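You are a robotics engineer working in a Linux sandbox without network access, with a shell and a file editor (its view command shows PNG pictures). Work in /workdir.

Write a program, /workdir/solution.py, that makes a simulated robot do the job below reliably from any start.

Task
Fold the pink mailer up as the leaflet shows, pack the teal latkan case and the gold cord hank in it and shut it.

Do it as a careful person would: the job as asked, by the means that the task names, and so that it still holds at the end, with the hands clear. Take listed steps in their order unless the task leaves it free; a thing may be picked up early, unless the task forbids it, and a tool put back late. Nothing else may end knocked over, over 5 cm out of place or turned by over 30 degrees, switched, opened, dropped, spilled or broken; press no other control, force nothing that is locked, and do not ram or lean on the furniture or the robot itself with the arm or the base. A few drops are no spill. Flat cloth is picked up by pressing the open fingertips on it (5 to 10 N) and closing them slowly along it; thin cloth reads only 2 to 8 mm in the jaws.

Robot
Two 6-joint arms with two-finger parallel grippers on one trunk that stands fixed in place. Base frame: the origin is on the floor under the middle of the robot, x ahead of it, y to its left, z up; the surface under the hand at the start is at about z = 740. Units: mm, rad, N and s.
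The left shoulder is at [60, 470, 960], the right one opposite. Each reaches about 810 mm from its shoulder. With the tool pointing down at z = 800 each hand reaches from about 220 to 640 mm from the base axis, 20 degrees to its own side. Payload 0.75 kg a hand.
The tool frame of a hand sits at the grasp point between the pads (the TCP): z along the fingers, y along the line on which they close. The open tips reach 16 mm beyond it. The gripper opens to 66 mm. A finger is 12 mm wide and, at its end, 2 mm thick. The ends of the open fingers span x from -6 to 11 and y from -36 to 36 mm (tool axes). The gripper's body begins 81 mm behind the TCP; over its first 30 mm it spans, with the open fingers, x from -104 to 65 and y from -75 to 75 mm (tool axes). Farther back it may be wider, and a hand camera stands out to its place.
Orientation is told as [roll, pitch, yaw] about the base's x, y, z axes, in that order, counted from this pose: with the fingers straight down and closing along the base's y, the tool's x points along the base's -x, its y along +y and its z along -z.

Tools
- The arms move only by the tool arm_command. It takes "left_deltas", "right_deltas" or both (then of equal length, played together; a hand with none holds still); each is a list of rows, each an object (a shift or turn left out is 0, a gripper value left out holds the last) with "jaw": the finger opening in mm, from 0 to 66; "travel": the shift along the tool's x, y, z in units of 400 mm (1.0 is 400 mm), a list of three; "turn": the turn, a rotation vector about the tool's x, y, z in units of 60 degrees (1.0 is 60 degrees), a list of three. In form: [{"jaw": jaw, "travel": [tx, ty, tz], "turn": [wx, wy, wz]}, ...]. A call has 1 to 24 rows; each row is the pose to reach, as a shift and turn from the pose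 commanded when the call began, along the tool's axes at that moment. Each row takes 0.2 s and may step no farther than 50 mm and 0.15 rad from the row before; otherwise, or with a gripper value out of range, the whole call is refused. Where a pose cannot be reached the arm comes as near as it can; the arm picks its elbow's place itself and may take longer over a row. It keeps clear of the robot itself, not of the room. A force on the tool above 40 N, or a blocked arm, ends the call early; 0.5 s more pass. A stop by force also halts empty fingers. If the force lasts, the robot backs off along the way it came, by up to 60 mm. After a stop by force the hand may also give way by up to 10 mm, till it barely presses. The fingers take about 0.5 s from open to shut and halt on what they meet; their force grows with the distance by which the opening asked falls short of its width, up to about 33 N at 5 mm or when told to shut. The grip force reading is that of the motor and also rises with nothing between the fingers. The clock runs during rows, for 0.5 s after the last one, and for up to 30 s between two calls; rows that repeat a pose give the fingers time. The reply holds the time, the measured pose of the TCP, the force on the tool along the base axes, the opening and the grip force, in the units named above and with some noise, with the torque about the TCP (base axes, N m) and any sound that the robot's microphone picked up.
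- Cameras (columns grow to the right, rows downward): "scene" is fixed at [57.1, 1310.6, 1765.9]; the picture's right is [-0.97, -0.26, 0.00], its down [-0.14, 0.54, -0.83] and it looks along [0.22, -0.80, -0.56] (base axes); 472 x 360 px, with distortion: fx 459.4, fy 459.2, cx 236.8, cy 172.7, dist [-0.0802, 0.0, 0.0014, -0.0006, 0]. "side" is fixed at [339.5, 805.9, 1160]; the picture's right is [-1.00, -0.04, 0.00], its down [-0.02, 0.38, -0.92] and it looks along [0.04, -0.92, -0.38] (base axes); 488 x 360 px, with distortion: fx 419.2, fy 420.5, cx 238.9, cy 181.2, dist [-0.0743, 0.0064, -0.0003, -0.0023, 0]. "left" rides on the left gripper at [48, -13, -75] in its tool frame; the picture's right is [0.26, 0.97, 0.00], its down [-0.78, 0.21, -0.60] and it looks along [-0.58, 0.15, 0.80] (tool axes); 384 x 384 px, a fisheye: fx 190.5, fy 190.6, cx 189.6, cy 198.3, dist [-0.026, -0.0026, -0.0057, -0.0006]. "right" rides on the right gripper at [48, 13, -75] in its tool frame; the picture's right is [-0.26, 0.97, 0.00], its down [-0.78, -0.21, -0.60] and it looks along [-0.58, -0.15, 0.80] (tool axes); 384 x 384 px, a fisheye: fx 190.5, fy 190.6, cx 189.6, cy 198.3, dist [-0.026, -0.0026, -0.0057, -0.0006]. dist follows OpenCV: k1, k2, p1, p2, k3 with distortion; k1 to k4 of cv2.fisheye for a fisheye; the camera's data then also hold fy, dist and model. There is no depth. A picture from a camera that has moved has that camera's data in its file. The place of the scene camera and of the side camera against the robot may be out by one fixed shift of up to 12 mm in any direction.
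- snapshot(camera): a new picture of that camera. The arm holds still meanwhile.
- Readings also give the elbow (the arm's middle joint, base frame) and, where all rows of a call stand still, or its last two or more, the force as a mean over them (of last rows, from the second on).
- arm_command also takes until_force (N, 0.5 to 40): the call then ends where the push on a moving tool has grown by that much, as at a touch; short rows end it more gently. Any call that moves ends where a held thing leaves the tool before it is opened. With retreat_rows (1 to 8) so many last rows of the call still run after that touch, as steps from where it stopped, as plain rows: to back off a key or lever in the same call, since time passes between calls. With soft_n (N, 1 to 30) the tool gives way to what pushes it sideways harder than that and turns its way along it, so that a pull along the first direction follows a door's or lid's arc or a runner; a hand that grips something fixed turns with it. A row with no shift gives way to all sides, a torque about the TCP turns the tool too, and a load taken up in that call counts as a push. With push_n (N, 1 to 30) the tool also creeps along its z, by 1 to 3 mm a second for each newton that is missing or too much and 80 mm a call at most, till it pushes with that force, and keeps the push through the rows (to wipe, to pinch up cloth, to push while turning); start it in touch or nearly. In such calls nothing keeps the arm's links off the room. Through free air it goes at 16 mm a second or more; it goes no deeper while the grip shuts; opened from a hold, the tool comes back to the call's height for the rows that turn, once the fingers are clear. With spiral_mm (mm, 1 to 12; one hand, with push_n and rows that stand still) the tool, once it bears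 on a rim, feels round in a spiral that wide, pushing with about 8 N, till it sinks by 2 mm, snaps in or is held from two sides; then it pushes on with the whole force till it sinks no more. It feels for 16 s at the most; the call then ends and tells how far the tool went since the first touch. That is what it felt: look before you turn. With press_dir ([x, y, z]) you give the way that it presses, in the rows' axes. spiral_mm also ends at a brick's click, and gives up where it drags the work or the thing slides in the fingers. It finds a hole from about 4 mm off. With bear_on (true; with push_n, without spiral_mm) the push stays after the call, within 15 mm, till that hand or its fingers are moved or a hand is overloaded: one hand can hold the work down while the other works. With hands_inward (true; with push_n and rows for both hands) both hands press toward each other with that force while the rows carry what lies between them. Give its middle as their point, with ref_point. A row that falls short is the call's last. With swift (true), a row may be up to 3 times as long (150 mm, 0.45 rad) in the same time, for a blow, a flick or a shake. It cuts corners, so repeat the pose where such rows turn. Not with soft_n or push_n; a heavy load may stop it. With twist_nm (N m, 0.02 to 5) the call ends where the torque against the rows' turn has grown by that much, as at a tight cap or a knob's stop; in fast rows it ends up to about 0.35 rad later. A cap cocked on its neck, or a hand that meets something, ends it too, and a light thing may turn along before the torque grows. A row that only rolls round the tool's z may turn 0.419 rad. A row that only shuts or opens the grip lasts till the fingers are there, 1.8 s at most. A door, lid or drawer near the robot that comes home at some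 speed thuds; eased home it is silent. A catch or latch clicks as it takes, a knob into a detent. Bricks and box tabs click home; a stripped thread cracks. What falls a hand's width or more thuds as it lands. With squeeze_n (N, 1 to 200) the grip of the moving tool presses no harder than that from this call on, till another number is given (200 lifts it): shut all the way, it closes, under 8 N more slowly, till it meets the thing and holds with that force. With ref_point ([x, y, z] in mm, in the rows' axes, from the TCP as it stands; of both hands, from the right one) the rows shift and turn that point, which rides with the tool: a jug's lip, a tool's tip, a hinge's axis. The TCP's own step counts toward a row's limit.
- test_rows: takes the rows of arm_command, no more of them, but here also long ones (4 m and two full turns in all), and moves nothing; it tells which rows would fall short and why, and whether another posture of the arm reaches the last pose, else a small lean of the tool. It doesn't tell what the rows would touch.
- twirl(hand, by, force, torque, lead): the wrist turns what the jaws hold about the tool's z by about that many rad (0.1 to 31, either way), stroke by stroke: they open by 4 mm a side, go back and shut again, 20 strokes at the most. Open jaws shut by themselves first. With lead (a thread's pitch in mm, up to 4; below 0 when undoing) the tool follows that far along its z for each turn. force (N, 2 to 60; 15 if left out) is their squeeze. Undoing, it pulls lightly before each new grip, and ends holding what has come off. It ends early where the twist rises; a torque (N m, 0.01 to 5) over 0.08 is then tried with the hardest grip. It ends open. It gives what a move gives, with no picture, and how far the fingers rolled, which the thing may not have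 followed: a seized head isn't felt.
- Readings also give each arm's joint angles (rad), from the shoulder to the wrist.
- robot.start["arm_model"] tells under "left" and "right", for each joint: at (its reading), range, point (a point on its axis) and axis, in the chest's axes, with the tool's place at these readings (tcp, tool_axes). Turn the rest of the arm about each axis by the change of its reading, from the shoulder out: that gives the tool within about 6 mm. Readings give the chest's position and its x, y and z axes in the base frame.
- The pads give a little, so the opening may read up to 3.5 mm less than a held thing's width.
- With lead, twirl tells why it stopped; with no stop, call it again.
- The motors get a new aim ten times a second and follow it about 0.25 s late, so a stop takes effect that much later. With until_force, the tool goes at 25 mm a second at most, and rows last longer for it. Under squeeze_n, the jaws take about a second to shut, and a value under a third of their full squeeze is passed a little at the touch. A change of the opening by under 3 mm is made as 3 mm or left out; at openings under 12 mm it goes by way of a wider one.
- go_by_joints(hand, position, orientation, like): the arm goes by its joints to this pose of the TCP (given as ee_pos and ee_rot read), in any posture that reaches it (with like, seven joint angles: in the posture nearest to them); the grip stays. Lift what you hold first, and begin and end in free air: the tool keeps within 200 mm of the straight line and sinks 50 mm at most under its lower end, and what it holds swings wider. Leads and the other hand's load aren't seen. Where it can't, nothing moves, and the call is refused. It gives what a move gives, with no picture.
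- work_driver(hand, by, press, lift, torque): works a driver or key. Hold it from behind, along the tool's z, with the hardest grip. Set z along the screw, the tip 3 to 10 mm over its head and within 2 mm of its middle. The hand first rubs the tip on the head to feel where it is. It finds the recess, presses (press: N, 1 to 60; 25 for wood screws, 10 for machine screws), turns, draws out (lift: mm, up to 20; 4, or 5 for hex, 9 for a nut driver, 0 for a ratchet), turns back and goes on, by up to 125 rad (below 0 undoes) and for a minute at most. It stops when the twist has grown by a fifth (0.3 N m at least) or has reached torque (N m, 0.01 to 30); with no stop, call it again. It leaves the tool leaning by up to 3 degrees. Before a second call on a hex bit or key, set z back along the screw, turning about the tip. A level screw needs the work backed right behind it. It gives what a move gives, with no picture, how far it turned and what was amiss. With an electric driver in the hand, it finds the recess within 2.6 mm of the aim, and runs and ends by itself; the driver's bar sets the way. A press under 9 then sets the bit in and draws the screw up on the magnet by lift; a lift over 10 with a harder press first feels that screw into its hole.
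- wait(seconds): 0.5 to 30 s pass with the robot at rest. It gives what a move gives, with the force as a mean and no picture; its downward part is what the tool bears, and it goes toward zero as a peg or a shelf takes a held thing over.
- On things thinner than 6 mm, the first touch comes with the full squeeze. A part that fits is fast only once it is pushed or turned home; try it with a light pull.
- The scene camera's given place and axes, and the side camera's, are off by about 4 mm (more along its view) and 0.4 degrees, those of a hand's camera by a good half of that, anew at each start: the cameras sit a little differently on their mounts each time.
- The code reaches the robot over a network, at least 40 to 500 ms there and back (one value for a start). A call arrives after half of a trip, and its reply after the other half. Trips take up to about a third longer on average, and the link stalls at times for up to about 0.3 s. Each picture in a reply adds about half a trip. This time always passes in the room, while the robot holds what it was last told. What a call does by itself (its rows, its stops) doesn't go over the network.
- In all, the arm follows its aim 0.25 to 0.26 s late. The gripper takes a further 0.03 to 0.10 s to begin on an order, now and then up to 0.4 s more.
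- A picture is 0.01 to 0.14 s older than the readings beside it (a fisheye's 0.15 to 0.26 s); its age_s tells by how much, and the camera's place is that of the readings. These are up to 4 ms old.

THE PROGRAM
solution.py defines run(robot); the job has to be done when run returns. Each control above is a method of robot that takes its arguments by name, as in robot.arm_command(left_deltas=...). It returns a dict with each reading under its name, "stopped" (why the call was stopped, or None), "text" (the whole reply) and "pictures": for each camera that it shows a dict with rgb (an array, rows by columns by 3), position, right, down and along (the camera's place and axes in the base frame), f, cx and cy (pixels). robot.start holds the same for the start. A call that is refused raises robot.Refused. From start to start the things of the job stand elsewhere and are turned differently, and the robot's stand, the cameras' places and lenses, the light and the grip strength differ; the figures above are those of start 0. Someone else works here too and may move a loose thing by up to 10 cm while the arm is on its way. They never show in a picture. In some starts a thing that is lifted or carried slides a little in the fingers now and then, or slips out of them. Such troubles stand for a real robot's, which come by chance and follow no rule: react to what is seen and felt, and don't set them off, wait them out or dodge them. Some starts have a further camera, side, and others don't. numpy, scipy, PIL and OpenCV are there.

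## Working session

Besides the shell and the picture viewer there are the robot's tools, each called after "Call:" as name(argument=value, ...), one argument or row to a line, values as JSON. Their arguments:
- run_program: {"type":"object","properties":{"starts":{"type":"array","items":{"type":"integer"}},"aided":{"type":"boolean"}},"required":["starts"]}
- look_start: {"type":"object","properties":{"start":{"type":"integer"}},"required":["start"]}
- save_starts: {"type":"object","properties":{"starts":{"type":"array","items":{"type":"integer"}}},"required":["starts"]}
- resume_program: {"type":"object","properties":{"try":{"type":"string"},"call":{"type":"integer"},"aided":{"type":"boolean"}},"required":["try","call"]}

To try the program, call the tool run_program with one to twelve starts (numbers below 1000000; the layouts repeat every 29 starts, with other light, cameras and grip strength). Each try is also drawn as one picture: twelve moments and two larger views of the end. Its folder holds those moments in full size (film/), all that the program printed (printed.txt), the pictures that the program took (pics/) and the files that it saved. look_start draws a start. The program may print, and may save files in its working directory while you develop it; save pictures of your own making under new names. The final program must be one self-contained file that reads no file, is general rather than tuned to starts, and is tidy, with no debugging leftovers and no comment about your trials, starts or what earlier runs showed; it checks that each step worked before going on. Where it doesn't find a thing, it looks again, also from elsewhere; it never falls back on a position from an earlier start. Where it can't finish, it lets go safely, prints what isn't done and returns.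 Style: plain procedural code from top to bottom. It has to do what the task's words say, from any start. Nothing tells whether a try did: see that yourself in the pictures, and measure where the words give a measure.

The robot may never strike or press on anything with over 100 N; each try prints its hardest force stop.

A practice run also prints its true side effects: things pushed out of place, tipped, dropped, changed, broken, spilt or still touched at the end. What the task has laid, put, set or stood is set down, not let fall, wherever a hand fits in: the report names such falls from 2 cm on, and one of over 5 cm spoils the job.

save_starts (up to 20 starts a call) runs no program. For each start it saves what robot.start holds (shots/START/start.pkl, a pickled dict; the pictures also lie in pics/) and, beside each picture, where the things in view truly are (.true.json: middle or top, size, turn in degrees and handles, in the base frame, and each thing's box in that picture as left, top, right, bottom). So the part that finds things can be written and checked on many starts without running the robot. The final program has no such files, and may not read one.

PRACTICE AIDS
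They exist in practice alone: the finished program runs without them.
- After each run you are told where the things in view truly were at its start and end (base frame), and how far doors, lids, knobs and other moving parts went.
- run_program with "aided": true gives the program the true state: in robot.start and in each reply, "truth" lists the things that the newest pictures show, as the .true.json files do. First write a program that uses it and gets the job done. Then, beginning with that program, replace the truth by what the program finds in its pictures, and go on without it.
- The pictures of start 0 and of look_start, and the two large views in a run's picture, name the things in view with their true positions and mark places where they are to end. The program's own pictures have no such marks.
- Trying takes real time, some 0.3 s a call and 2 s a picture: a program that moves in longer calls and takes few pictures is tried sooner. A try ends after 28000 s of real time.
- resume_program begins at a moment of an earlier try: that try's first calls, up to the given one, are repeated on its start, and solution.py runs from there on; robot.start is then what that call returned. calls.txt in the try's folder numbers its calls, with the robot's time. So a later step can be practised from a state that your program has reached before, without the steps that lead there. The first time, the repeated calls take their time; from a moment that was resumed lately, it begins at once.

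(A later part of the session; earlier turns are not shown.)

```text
truly, at the end (base frame, mm): pink mailer middle [359.0, 10.0, 741.0], turned -89.0 degrees; teal latkan case middle [384.0, 12.0, 752.0], turned -178.0 degrees; pink mailer inside top [363.0, 10.0, 743.0], turned -89.0 degrees; pink mailer left wall top middle [357.0, 100.0, 805.0], turned to 86.4 degrees (shut 90.0, open 0.0); pink mailer right wall top middle [360.0, -80.0, 805.0], turned to 90.1 degrees (shut 90.0, open 0.0); pink mailer left lid wing middle [358.0, 93.0, 780.0], turned to 88.5 degrees (shut 90.0, open 0.0); pink mailer left outer wall middle [357.0, 104.0, 773.0], turned to 89.6 degrees (shut 90.0, open 0.0); pink mailer right outer wall middle [360.0, -83.0, 773.0], turned to 89.6 degrees (shut 90.0, open 0.0); pink mailer right lid wing middle [361.0, -71.0, 780.0], turned to 92.3 degrees (shut 90.0, open 0.0); pink mailer right front ear middle [328.0, -80.0, 772.0], turned to 89.5 degrees (shut 90.0, open 0.0); pink mailer left inner wall middle [357.0, 97.0, 774.0], turned to 93.4 degrees (shut 90.0, open 0.0); pink mailer right inner wall middle [360.0, -76.0, 774.0], turned to 89.3 degrees (shut 90.0, open 0.0); pink mailer left back ear middle [388.0, 101.0, 771.0], turned to 89.5 degrees (shut 90.0, open 0.0); pink mailer right back ear middle [391.0, -79.0, 771.0], turned to 89.5 degrees (shut 90.0, open 0.0); pink mailer lid middle [359.0, 10.0, 803.0], turned to 90.4 degrees (shut 90.0, open 0.0); pink mailer tuck flap middle [305.0, 9.0, 773.0], turned to 89.2 degrees (shut 90.0, open 0.0)
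truly, parts that move: pink mailer left lid wing turns from 90 (shut) to 0 (open) degrees: 0 at the start, -0.2 to 156.7 on the way, 88.5 at the end; pink mailer lid turns from 90 (shut) to 0 (open) degrees: -0 at the start, -5 to 91.2 on the way, 90.4 at the end; pink mailer tuck flap turns from 90 (shut) to 0 (open) degrees: -0 at the start, -0.3 to 128.7 on the way, 89.2 at the end; pink mailer left back ear turns from 90 (shut) to 0 (open) degrees: 0 at the start, 0 to 172 on the way, 89.5 at the end; pink mailer right front ear turns from 90 (shut) to 0 (open) degrees: -0 at the start, -13.3 to 148.5 on the way, 89.5 at the end; pink mailer back wall turns from 90 (shut) to 0 (open) degrees: -0 at the start, -0 to 91.2 on the way, 91.2 at the end; pink mailer front wall turns from 90 (shut) to 0 (open) degrees: 0 at the start, 0 to 141.3 on the way, 89.2 at the end; pink mailer right outer wall turns from 90 (shut) to 0 (open) degrees: -0 at the start, -0.2 to 90.4 on the way, 89.6 at the end
The mailer is folded, packed and shut.

start 125: the program ran to its end; ended at 1305 s after 530 calls; force stops 0; side effects: none; picture: runs/102_start125/film.png
truly, at the start (base frame, mm): pink mailer middle [275.0, -134.0, 741.0], turned -57.0 degrees; teal latkan case middle [349.0, 225.0, 749.0], turned -34.0 degrees; pink mailer inside top [278.0, -131.0, 743.0], turned -57.0 degrees; gold cord hank middle [384.0, -430.0, 748.0], turned 67.0 degrees; pink mailer right inner wall middle [380.0, -297.0, 741.0], turned to 0.0 degrees (shut 90.0, open 0.0); pink mailer right wall top middle [361.0, -268.0, 741.0], turned to 0.0 degrees (shut 90.0, open 0.0); pink mailer right outer wall middle [342.0, -239.0, 741.0], turned to -0.0 degrees (shut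 90.0, open 0.0); pink mailer right front ear middle [264.0, -277.0, 741.0], turned to -0.0 degrees (shut 90.0, open 0.0); pink mailer right back ear middle [410.0, -183.0, 741.0], turned to 0.0 degrees (shut 90.0, open 0.0); pink mailer left back ear middle [285.0, 10.0, 741.0], turned to 0.0 degrees (shut 90.0, open 0.0); pink mailer front wall middle [201.0, -181.0, 741.0], turned to 0.0 degrees (shut 90.0, open 0.0); pink mailer left outer wall middle [207.0, -29.0, 741.0], turned to -0.0 degrees (shut 90.0, open 0.0); pink mailer left lid wing middle [365.0, 49.0, 741.0], turned to 0.0 degrees (shut 90.0, open 0.0); pink mailer back wall middle [349.0, -86.0, 741.0], turned to -0.0 degrees (shut 90.0, open 0.0); pink mailer left wall top middle [188.0, 1.0, 741.0], turned to -0.0 degrees (shut 90.0, open 0.0); pink mailer left inner wall middle [170.0, 30.0, 741.0], turned to 0.0 degrees (shut 90.0, open 0.0)
truly, at the end (base frame, mm): pink mailer middle [365.0, -4.0, 741.0], turned -93.0 degrees; teal latkan case middle [391.0, -1.0, 752.0], turned 178.0 degrees; pink mailer inside top [369.0, -4.0, 743.0], turned -93.0 degrees; gold cord hank middle [382.0, -9.0, 769.0], turned 177.0 degrees; pink mailer left wall top middle [369.0, 86.0, 804.0], turned to 93.1 degrees (shut 90.0, open 0.0); pink mailer right wall top middle [361.0, -94.0, 804.0], turned to 90.9 degrees (shut 90.0, open 0.0); pink mailer left outer wall middle [369.0, 90.0, 773.0], turned to 89.6 degrees (shut 90.0, open 0.0); pink mailer left lid wing middle [370.0, 78.0, 780.0], turned to 90.5 degrees (shut 90.0, open 0.0); pink mailer left front ear middle [337.0, 88.0, 772.0], turned to 89.5 degrees (shut 90.0, open 0.0); pink mailer right outer wall middle [361.0, -97.0, 773.0], turned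 to 89.6 degrees (shut 90.0, open 0.0); pink mailer right lid wing middle [362.0, -86.0, 780.0], turned to 90.8 degrees (shut 90.0, open 0.0); pink mailer left inner wall middle [369.0, 83.0, 773.0], turned to 87.0 degrees (shut 90.0, open 0.0); pink mailer right front ear middle [329.0, -92.0, 772.0], turned to 89.5 degrees (shut 90.0, open 0.0); pink mailer right inner wall middle [361.0, -90.0, 773.0], turned to 88.5 degrees (shut 90.0, open 0.0); pink mailer left back ear middle [400.0, 85.0, 771.0], turned to 89.5 degrees (shut 90.0, open 0.0); pink mailer right back ear middle [392.0, -95.0, 771.0], turned to 89.5 degrees (shut 90.0, open 0.0)
truly, parts that move: pink mailer right inner wall turns from 90 (shut) to 0 (open) degrees: 0 at the start, -8.2 to 108.3 on the way, 88.5 at the end; pink mailer right wall top turns from 90 (shut) to 0 (open) degrees: 0 at the start, 0 to 131.1 on the way, 90.9 at the end; pink mailer right outer wall turns from 90 (shut) to 0 (open) degrees: -0 at the start, -0 to 90.4 on the way, 89.6 at the end; pink mailer right front ear turns from 90 (shut) to 0 (open) degrees: -0 at the start, -11.2 to 147.8 on the way, 89.5 at the end; pink mailer right back ear turns from 90 (shut) to 0 (open) degrees: 0 at the start, 0 to 172 on the way, 89.5 at the end; pink mailer left back ear turns from 90 (shut) to 0 (open) degrees: 0 at the start, 0 to 172 on the way, 89.5 at the end; pink mailer front wall turns from 90 (shut) to 0 (open) degrees: 0 at the start, 0 to 140.3 on the way, 89.2 at the end; pink mailer left outer wall turns from 90 (shut) to 0 (open) degrees: -0 at the start, -0 to 90.4 on the way, 89.6 at the end
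The mailer is folded, packed and shut.

start 126: the program ran to its end; ended at 1161 s after 569 calls; force stops 0; side effects: none; picture: runs/102_start126/film.png
truly, at the start (base frame, mm): pink mailer middle [270.0, -23.0, 741.0], turned -92.0 degrees; teal latkan case middle [337.0, 325.0, 749.0], turned 169.0 degrees; pink mailer inside top [274.0, -23.0, 743.0], turned -92.0 degrees; gold cord hank middle [378.0, -316.0, 748.0], turned 30.0 degrees; pink mailer left wall top middle [276.0, 137.0, 741.0], turned to 0.0 degrees (shut 90.0, open 0.0); pink mailer left inner wall middle [277.0, 171.0, 741.0], turned to 0.0 degrees (shut 90.0, open 0.0); pink mailer left back ear middle [361.0, 89.0, 741.0], turned to 0.0 degrees (shut 90.0, open 0.0); pink mailer left outer wall middle [275.0, 102.0, 741.0], turned to -0.0 degrees (shut 90.0, open 0.0); pink mailer right back ear middle [352.0, -141.0, 741.0], turned to 0.0 degrees (shut 90.0, open 0.0); pink mailer left lid wing middle [449.0, 76.0, 741.0], turned to 0.0 degrees (shut 90.0, open 0.0); pink mailer right lid wing middle [440.0, -135.0, 741.0], turned to 0.0 degrees (shut 90.0, open 0.0); pink mailer left front ear middle [188.0, 96.0, 741.0], turned to -0.0 degrees (shut 90.0, open 0.0); pink mailer right wall top middle [264.0, -182.0, 741.0], turned to 0.0 degrees (shut 90.0, open 0.0); pink mailer right inner wall middle [262.0, -217.0, 741.0], turned to 0.0 degrees (shut 90.0, open 0.0); pink mailer right outer wall middle [265.0, -147.0, 741.0], turned to -0.0 degrees (shut 90.0, open 0.0); pink mailer back wall middle [358.0, -26.0, 741.0], turned to -0.0 degrees (shut 90.0, open 0.0)
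truly, at the end (base frame, mm): pink mailer middle [375.0, -2.0, 741.0], turned -90.0 degrees; teal latkan case middle [402.0, 2.0, 752.0], turned -179.0 degrees; pink mailer inside top [379.0, -2.0, 743.0], turned -90.0 degrees; gold cord hank middle [395.0, -3.0, 769.0], turned -180.0 degrees; pink mailer left wall top middle [375.0, 88.0, 804.0], turned to 92.3 degrees (shut 90.0, open 0.0); pink mailer right wall top middle [376.0, -92.0, 805.0], turned to 88.0 degrees (shut 90.0, open 0.0); pink mailer left outer wall middle [375.0, 92.0, 773.0], turned to 89.6 degrees (shut 90.0, open 0.0); pink mailer left lid wing middle [376.0, 79.0, 779.0], turned to 91.7 degrees (shut 90.0, open 0.0); pink mailer left front ear middle [343.0, 88.0, 772.0], turned to 89.5 degrees (shut 90.0, open 0.0); pink mailer left inner wall middle [375.0, 85.0, 773.0], turned to 88.0 degrees (shut 90.0, open 0.0); pink mailer right outer wall middle [376.0, -95.0, 773.0], turned to 89.6 degrees (shut 90.0, open 0.0); pink mailer right lid wing middle [377.0, -84.0, 779.0], turned to 90.7 degrees (shut 90.0, open 0.0); pink mailer right front ear middle [344.0, -92.0, 772.0], turned to 89.5 degrees (shut 90.0, open 0.0); pink mailer right inner wall middle [376.0, -88.0, 774.0], turned to 91.3 degrees (shut 90.0, open 0.0); pink mailer left back ear middle [406.0, 88.0, 771.0], turned to 89.5 degrees (shut 90.0, open 0.0); pink mailer right back ear middle [407.0, -92.0, 771.0], turned to 89.5 degrees (shut 90.0, open 0.0)
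truly, parts that move: pink mailer left wall top turns from 90 (shut) to 0 (open) degrees: 0 at the start, -0.8 to 124 on the way, 92.3 at the end; pink mailer left inner wall turns from 90 (shut) to 0 (open) degrees: 0 at the start, -9.3 to 110.5 on the way, 88 at the end; pink mailer left back ear turns from 90 (shut) to 0 (open) degrees: 0 at the start, 0 to 172 on the way, 89.5 at the end; pink mailer left outer wall turns from 90 (shut) to 0 (open) degrees: -0 at the start, -0 to 90.4 on the way, 89.6 at the end; pink mailer right back ear turns from 90 (shut) to 0 (open) degrees: 0 at the start, 0 to 172 on the way, 89.5 at the end; pink mailer left lid wing turns from 90 (shut) to 0 (open) degrees: 0 at the start, -1.5 to 154.1 on the way, 91.7 at the end; pink mailer right lid wing turns from 90 (shut) to 0 (open) degrees: 0 at the start, 0 to 152 on the way, 90.7 at the end; pink mailer left front ear turns from 90 (shut) to 0 (open) degrees: -0 at the start, -23.3 to 148.5 on the way, 89.5 at the end
The mailer is folded, packed and shut.

start 127: the program ran to its end; ended at 1295 s after 535 calls; force stops 0; side effects: none; picture: runs/102_start127/film.png
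truly, at the start (base frame, mm): pink mailer middle [287.0, 41.0, 741.0], turned -88.0 degrees; teal latkan case middle [408.0, 374.0, 749.0], turned 36.0 degrees; pink mailer inside top [291.0, 41.0, 743.0], turned -88.0 degrees; gold cord hank middle [341.0, -275.0, 748.0], turned -18.0 degrees; pink mailer left back ear middle [369.0, 159.0, 741.0], turned to 0.0 degrees (shut 90.0, open 0.0); pink mailer left lid wing middle [458.0, 153.0, 741.0], turned to 0.0 degrees (shut 90.0, open 0.0); pink mailer left inner wall middle [280.0, 235.0, 741.0], turned to 0.0 degrees (shut 90.0, open 0.0); pink mailer left wall top middle [281.0, 200.0, 741.0], turned to 0.0 degrees (shut 90.0, open 0.0); pink mailer left outer wall middle [282.0, 166.0, 741.0], turned to -0.0 degrees (shut 90.0, open 0.0); pink mailer right outer wall middle [293.0, -84.0, 741.0], turned to -0.0 degrees (shut 90.0, open 0.0); pink mailer right wall top middle [294.0, -119.0, 741.0], turned to 0.0 degrees (shut 90.0, open 0.0); pink mailer right front ear middle [206.0, -78.0, 741.0], turned to -0.0 degrees (shut 90.0, open 0.0); pink mailer right back ear middle [379.0, -71.0, 741.0], turned to 0.0 degrees (shut 90.0, open 0.0); pink mailer right inner wall middle [295.0, -153.0, 741.0], turned to 0.0 degrees (shut 90.0, open 0.0); pink mailer lid middle [462.0, 48.0, 741.0], turned to -0.0 degrees (shut 90.0, open 0.0); pink mailer front wall middle [200.0, 37.0, 741.0], turned to 0.0 degrees (shut 90.0, open 0.0)
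truly, at the end (base frame, mm): pink mailer middle [377.0, 2.0, 741.0], turned -91.0 degrees; teal latkan case middle [403.0, 3.0, 752.0], turned 1.0 degrees; pink mailer inside top [381.0, 2.0, 743.0], turned -91.0 degrees; gold cord hank middle [396.0, 3.0, 769.0], turned 0.0 degrees; pink mailer right wall top middle [376.0, -88.0, 805.0], turned to 87.4 degrees (shut 90.0, open 0.0); pink mailer left wall top middle [378.0, 93.0, 804.0], turned to 91.6 degrees (shut 90.0, open 0.0); pink mailer right outer wall middle [376.0, -91.0, 773.0], turned to 89.6 degrees (shut 90.0, open 0.0); pink mailer right lid wing middle [377.0, -79.0, 779.0], turned to 92.1 degrees (shut 90.0, open 0.0); pink mailer left outer wall middle [378.0, 96.0, 773.0], turned to 89.6 degrees (shut 90.0, open 0.0); pink mailer right front ear middle [344.0, -87.0, 772.0], turned to 89.5 degrees (shut 90.0, open 0.0); pink mailer left lid wing middle [379.0, 84.0, 779.0], turned to 91.0 degrees (shut 90.0, open 0.0); pink mailer right inner wall middle [376.0, -84.0, 774.0], turned to 91.9 degrees (shut 90.0, open 0.0); pink mailer left front ear middle [346.0, 93.0, 772.0], turned to 89.5 degrees (shut 90.0, open 0.0); pink mailer left inner wall middle [378.0, 89.0, 773.0], turned to 88.7 degrees (shut 90.0, open 0.0); pink mailer right back ear middle [407.0, -88.0, 771.0], turned to 89.5 degrees (shut 90.0, open 0.0); pink mailer left back ear middle [409.0, 92.0, 771.0], turned to 89.5 degrees (shut 90.0, open 0.0)
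truly, parts that move: pink mailer left back ear turns from 90 (shut) to 0 (open) degrees: 0 at the start, 0 to 172 on the way, 89.5 at the end; pink mailer left lid wing turns from 90 (shut) to 0 (open) degrees: 0 at the start, -1.4 to 156.3 on the way, 91 at the end; pink mailer left inner wall turns from 90 (shut) to 0 (open) degrees: 0 at the start, -17.1 to 110.6 on the way, 88.7 at the end; pink mailer left wall top turns from 90 (shut) to 0 (open) degrees: 0 at the start, -0.2 to 140.8 on the way, 91.6 at the end; pink mailer left outer wall turns from 90 (shut) to 0 (open) degrees: -0 at the start, -0 to 90.4 on the way, 89.6 at the end; pink mailer right outer wall turns from 90 (shut) to 0 (open) degrees: -0 at the start, -0 to 90.4 on the way, 89.6 at the end; pink mailer right wall top turns from 90 (shut) to 0 (open) degrees: 0 at the start, -0.1 to 116 on the way, 87.4 at the end; pink mailer right front ear turns from 90 (shut) to 0 (open) degrees: -0 at the start, -27.1 to 147.4 on the way, 89.5 at the end
The mailer is folded, packed and shut.

start 128: the program ran to its end; ended at 1082 s after 519 calls; force stops 0; side effects: none; picture: runs/102_start128/film.png
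truly, at the start (base frame, mm): pink mailer middle [314.0, 60.0, 741.0], turned -117.0 degrees; teal latkan case middle [462.0, 350.0, 749.0], turned -136.0 degrees; pink mailer inside top [318.0, 58.0, 743.0], turned -117.0 degrees; gold cord hank middle [316.0, -248.0, 748.0], turned -1.0 degrees; pink mailer right outer wall middle [257.0, -51.0, 741.0], turned to -0.0 degrees (shut 90.0, open 0.0); pink mailer right wall top middle [242.0, -82.0, 741.0], turned to 0.0 degrees (shut 90.0, open 0.0); pink mailer right back ear middle [339.0, -82.0, 741.0], turned to 0.0 degrees (shut 90.0, open 0.0); pink mailer left wall top middle [387.0, 202.0, 741.0], turned to 0.0 degrees (shut 90.0, open 0.0); pink mailer right inner wall middle [226.0, -113.0, 741.0], turned to 0.0 degrees (shut 90.0, open 0.0); pink mailer left inner wall middle [403.0, 233.0, 741.0], turned to 0.0 degrees (shut 90.0, open 0.0); pink mailer left outer wall middle [371.0, 171.0, 741.0], turned to -0.0 degrees (shut 90.0, open 0.0); pink mailer right front ear middle [185.0, -3.0, 741.0], turned to -0.0 degrees (shut 90.0, open 0.0); pink mailer left front ear middle [290.0, 202.0, 741.0], turned to -0.0 degrees (shut 90.0, open 0.0); pink mailer back wall middle [393.0, 20.0, 741.0], turned to -0.0 degrees (shut 90.0, open 0.0); pink mailer front wall middle [236.0, 100.0, 741.0], turned to 0.0 degrees (shut 90.0, open 0.0); pink mailer left back ear middle [444.0, 123.0, 741.0], turned to 0.0 degrees (shut 90.0, open 0.0)
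truly, at the end (base frame, mm): pink mailer middle [359.0, -3.0, 741.0], turned -92.0 degrees; teal latkan case middle [383.0, -2.0, 752.0], turned 179.0 degrees; pink mailer inside top [363.0, -3.0, 743.0], turned -92.0 degrees; gold cord hank middle [376.0, -4.0, 769.0], turned -1.0 degrees; pink mailer left wall top middle [361.0, 87.0, 805.0], turned to 87.3 degrees (shut 90.0, open 0.0); pink mailer right wall top middle [356.0, -93.0, 805.0], turned to 90.1 degrees (shut 90.0, open 0.0); pink mailer left outer wall middle [361.0, 91.0, 773.0], turned to 89.6 degrees (shut 90.0, open 0.0); pink mailer left lid wing middle [362.0, 80.0, 779.0], turned to 88.1 degrees (shut 90.0, open 0.0); pink mailer right outer wall middle [356.0, -96.0, 773.0], turned to 89.6 degrees (shut 90.0, open 0.0); pink mailer left front ear middle [329.0, 88.0, 772.0], turned to 89.5 degrees (shut 90.0, open 0.0); pink mailer left inner wall middle [361.0, 84.0, 774.0], turned to 93.0 degrees (shut 90.0, open 0.0); pink mailer right front ear middle [325.0, -92.0, 772.0], turned to 89.5 degrees (shut 90.0, open 0.0); pink mailer right lid wing middle [358.0, -84.0, 779.0], turned to 92.1 degrees (shut 90.0, open 0.0); pink mailer right inner wall middle [357.0, -89.0, 774.0], turned to 89.2 degrees (shut 90.0, open 0.0); pink mailer left back ear middle [392.0, 87.0, 771.0], turned to 89.5 degrees (shut 90.0, open 0.0); pink mailer right back ear middle [387.0, -94.0, 771.0], turned to 89.5 degrees (shut 90.0, open 0.0)
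truly, parts that move: pink mailer right outer wall turns from 90 (shut) to 0 (open) degrees: -0 at the start, -0 to 90.4 on the way, 89.6 at the end; pink mailer right wall top turns from 90 (shut) to 0 (open) degrees: 0 at the start, -0.5 to 126.5 on the way, 90.1 at the end; pink mailer right back ear turns from 90 (shut) to 0 (open) degrees: 0 at the start, 0 to 172 on the way, 89.5 at the end; pink mailer left wall top turns from 90 (shut) to 0 (open) degrees: 0 at the start, -0.8 to 125 on the way, 87.3 at the end; pink mailer right inner wall turns from 90 (shut) to 0 (open) degrees: 0 at the start, -11.1 to 110.7 on the way, 89.2 at the end; pink mailer left inner wall turns from 90 (shut) to 0 (open) degrees: 0 at the start, -9.1 to 111.1 on the way, 93 at the end; pink mailer left outer wall turns from 90 (shut) to 0 (open) degrees: -0 at the start, -0 to 90.5 on the way, 89.6 at the end; pink mailer right front ear turns from 90 (shut) to 0 (open) degrees: -0 at the start, -6.9 to 149 on the way, 89.5 at the end
The mailer is folded, packed and shut.

start 129: the program ran to its end; ended at 1170 s after 527 calls; force stops 0; side effects: none; picture: runs/102_start129/film.png
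truly, at the start (base frame, mm): pink mailer middle [352.0, -102.0, 741.0], turned -102.0 degrees; teal latkan case middle [366.0, 259.0, 749.0], turned -62.0 degrees; pink mailer inside top [356.0, -102.0, 743.0], turned -102.0 degrees; gold cord hank middle [471.0, -379.0, 748.0], turned -146.0 degrees; pink mailer left wall top middle [384.0, 55.0, 741.0], turned to 0.0 degrees (shut 90.0, open 0.0); pink mailer left outer wall middle [377.0, 21.0, 741.0], turned to -0.0 degrees (shut 90.0, open 0.0); pink mailer left inner wall middle [391.0, 89.0, 741.0], turned to 0.0 degrees (shut 90.0, open 0.0); pink mailer left front ear middle [290.0, 28.0, 741.0], turned to -0.0 degrees (shut 90.0, open 0.0); pink mailer right back ear middle [413.0, -232.0, 741.0], turned to 0.0 degrees (shut 90.0, open 0.0); pink mailer left back ear middle [460.0, -6.0, 741.0], turned to 0.0 degrees (shut 90.0, open 0.0); pink mailer right inner wall middle [313.0, -292.0, 741.0], turned to 0.0 degrees (shut 90.0, open 0.0); pink mailer right lid wing middle [502.0, -240.0, 741.0], turned to 0.0 degrees (shut 90.0, open 0.0); pink mailer right wall top middle [319.0, -258.0, 741.0], turned to 0.0 degrees (shut 90.0, open 0.0); pink mailer right outer wall middle [326.0, -224.0, 741.0], turned to -0.0 degrees (shut 90.0, open 0.0); pink mailer front wall middle [266.0, -84.0, 741.0], turned to 0.0 degrees (shut 90.0, open 0.0); pink mailer back wall middle [438.0, -119.0, 741.0], turned to -0.0 degrees (shut 90.0, open 0.0)
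truly, at the end (base frame, mm): pink mailer middle [364.0, 2.0, 742.0], turned -90.0 degrees; teal latkan case middle [390.0, 2.0, 752.0], turned -177.0 degrees; pink mailer inside top [368.0, 2.0, 743.0], turned -90.0 degrees; gold cord hank middle [384.0, -3.0, 769.0], turned 2.0 degrees; pink mailer left wall top middle [363.0, 92.0, 804.0], turned to 92.7 degrees (shut 90.0, open 0.0); pink mailer right wall top middle [364.0, -88.0, 804.0], turned to 94.9 degrees (shut 90.0, open 0.0); pink mailer left outer wall middle [363.0, 96.0, 773.0], turned to 89.6 degrees (shut 90.0, open 0.0); pink mailer left lid wing middle [364.0, 85.0, 779.0], turned to 88.0 degrees (shut 90.0, open 0.0); pink mailer left front ear middle [331.0, 92.0, 772.0], turned to 89.5 degrees (shut 90.0, open 0.0); pink mailer right outer wall middle [364.0, -91.0, 773.0], turned to 89.6 degrees (shut 90.0, open 0.0); pink mailer left inner wall middle [363.0, 89.0, 773.0], turned to 87.6 degrees (shut 90.0, open 0.0); pink mailer right lid wing middle [365.0, -79.0, 779.0], turned to 92.7 degrees (shut 90.0, open 0.0); pink mailer right front ear middle [332.0, -88.0, 772.0], turned to 89.5 degrees (shut 90.0, open 0.0); pink mailer right inner wall middle [364.0, -84.0, 773.0], turned to 84.9 degrees (shut 90.0, open 0.0); pink mailer left back ear middle [394.0, 93.0, 771.0], turned to 89.5 degrees (shut 90.0, open 0.0); pink mailer right back ear middle [395.0, -88.0, 771.0], turned to 89.5 degrees (shut 90.0, open 0.0)
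truly, parts that move: pink mailer left wall top turns from 90 (shut) to 0 (open) degrees: 0 at the start, -0.7 to 131 on the way, 92.7 at the end; pink mailer left outer wall turns from 90 (shut) to 0 (open) degrees: -0 at the start, -0.1 to 90.4 on the way, 89.6 at the end; pink mailer left inner wall turns from 90 (shut) to 0 (open) degrees: 0 at the start, -9.3 to 109 on the way, 87.6 at the end; pink mailer left front ear turns from 90 (shut) to 0 (open) degrees: -0 at the start, -14.1 to 147.8 on the way, 89.5 at the end; pink mailer right back ear turns from 90 (shut) to 0 (open) degrees: 0 at the start, 0 to 172 on the way, 89.5 at the end; pink mailer left back ear turns from 90 (shut) to 0 (open) degrees: 0 at the start, 0 to 172 on the way, 89.5 at the end; pink mailer right inner wall turns from 90 (shut) to 0 (open) degrees: 0 at the start, -9.3 to 108.4 on the way, 84.9 at the end; pink mailer right lid wing turns from 90 (shut) to 0 (open) degrees: 0 at the start, -0.6 to 155.1 on the way, 92.7 at the end
The mailer is folded, packed and shut.

start 144: the program ran to its end; ended at 1038 s after 512 calls; force stops 0; side effects: none; picture: runs/102_start144/film.png
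truly, at the start (base frame, mm): pink mailer middle [317.0, -65.0, 741.0], turned -78.0 degrees; teal latkan case middle [343.0, 249.0, 749.0], turned -97.0 degrees; pink mailer inside top [321.0, -64.0, 743.0], turned -78.0 degrees; gold cord hank middle [373.0, -373.0, 748.0], turned 100.0 degrees; pink mailer left back ear middle [378.0, 65.0, 741.0], turned to 0.0 degrees (shut 90.0, open 0.0); pink mailer left outer wall middle [291.0, 57.0, 741.0], turned to -0.0 degrees (shut 90.0, open 0.0); pink mailer left wall top middle [284.0, 91.0, 741.0], turned to 0.0 degrees (shut 90.0, open 0.0); pink mailer left inner wall middle [277.0, 125.0, 741.0], turned to 0.0 degrees (shut 90.0, open 0.0); pink mailer back wall middle [404.0, -47.0, 741.0], turned to -0.0 degrees (shut 90.0, open 0.0); pink mailer left lid wing middle [467.0, 74.0, 741.0], turned to 0.0 degrees (shut 90.0, open 0.0); pink mailer left front ear middle [209.0, 30.0, 741.0], turned to -0.0 degrees (shut 90.0, open 0.0); pink mailer lid middle [488.0, -29.0, 741.0], turned to -0.0 degrees (shut 90.0, open 0.0); pink mailer front wall middle [231.0, -83.0, 741.0], turned to 0.0 degrees (shut 90.0, open 0.0); pink mailer right inner wall middle [357.0, -255.0, 741.0], turned to 0.0 degrees (shut 90.0, open 0.0); pink mailer right wall top middle [350.0, -221.0, 741.0], turned to 0.0 degrees (shut 90.0, open 0.0); pink mailer right back ear middle [426.0, -160.0, 741.0], turned to 0.0 degrees (shut 90.0, open 0.0)
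truly, at the end (base frame, mm): pink mailer middle [355.0, 0.0, 741.0], turned -95.0 degrees; teal latkan case middle [383.0, 0.0, 752.0], turned 176.0 degrees; pink mailer inside top [359.0, -1.0, 743.0], turned -95.0 degrees; gold cord hank middle [374.0, -4.0, 769.0], turned 176.0 degrees; pink mailer left wall top middle [362.0, 90.0, 804.0], turned to 92.3 degrees (shut 90.0, open 0.0); pink mailer right wall top middle [347.0, -90.0, 805.0], turned to 85.7 degrees (shut 90.0, open 0.0); pink mailer left outer wall middle [363.0, 93.0, 773.0], turned to 89.6 degrees (shut 90.0, open 0.0); pink mailer left lid wing middle [363.0, 81.0, 779.0], turned to 89.9 degrees (shut 90.0, open 0.0); pink mailer right outer wall middle [347.0, -93.0, 773.0], turned to 89.6 degrees (shut 90.0, open 0.0); pink mailer right front ear middle [315.0, -87.0, 772.0], turned to 89.5 degrees (shut 90.0, open 0.0); pink mailer right lid wing middle [349.0, -81.0, 779.0], turned to 92.2 degrees (shut 90.0, open 0.0); pink mailer left front ear middle [331.0, 92.0, 772.0], turned to 89.5 degrees (shut 90.0, open 0.0); pink mailer left inner wall middle [362.0, 86.0, 773.0], turned to 87.7 degrees (shut 90.0, open 0.0); pink mailer right inner wall middle [347.0, -86.0, 774.0], turned to 93.6 degrees (shut 90.0, open 0.0); pink mailer left back ear middle [393.0, 87.0, 771.0], turned to 89.5 degrees (shut 90.0, open 0.0); pink mailer right back ear middle [378.0, -93.0, 771.0], turned to 89.5 degrees (shut 90.0, open 0.0)
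truly, parts that move: pink mailer left back ear turns from 90 (shut) to 0 (open) degrees: 0 at the start, 0 to 172 on the way, 89.5 at the end; pink mailer left outer wall turns from 90 (shut) to 0 (open) degrees: -0 at the start, -0 to 90.4 on the way, 89.6 at the end; pink mailer left wall top turns from 90 (shut) to 0 (open) degrees: 0 at the start, -0.2 to 126.8 on the way, 92.3 at the end; pink mailer left inner wall turns from 90 (shut) to 0 (open) degrees: 0 at the start, -2.5 to 109.3 on the way, 87.7 at the end; pink mailer back wall turns from 90 (shut) to 0 (open) degrees: -0 at the start, -0 to 91.2 on the way, 91.2 at the end; pink mailer left lid wing turns from 90 (shut) to 0 (open) degrees: 0 at the start, -1.4 to 156.2 on the way, 89.9 at the end; pink mailer left front ear turns from 90 (shut) to 0 (open) degrees: -0 at the start, -19.2 to 147.8 on the way, 89.5 at the end; pink mailer lid turns from 90 (shut) to 0 (open) degrees: -0 at the start, -5 to 91.2 on the way, 91.1 at the end
The mailer is folded, packed and shut.
```

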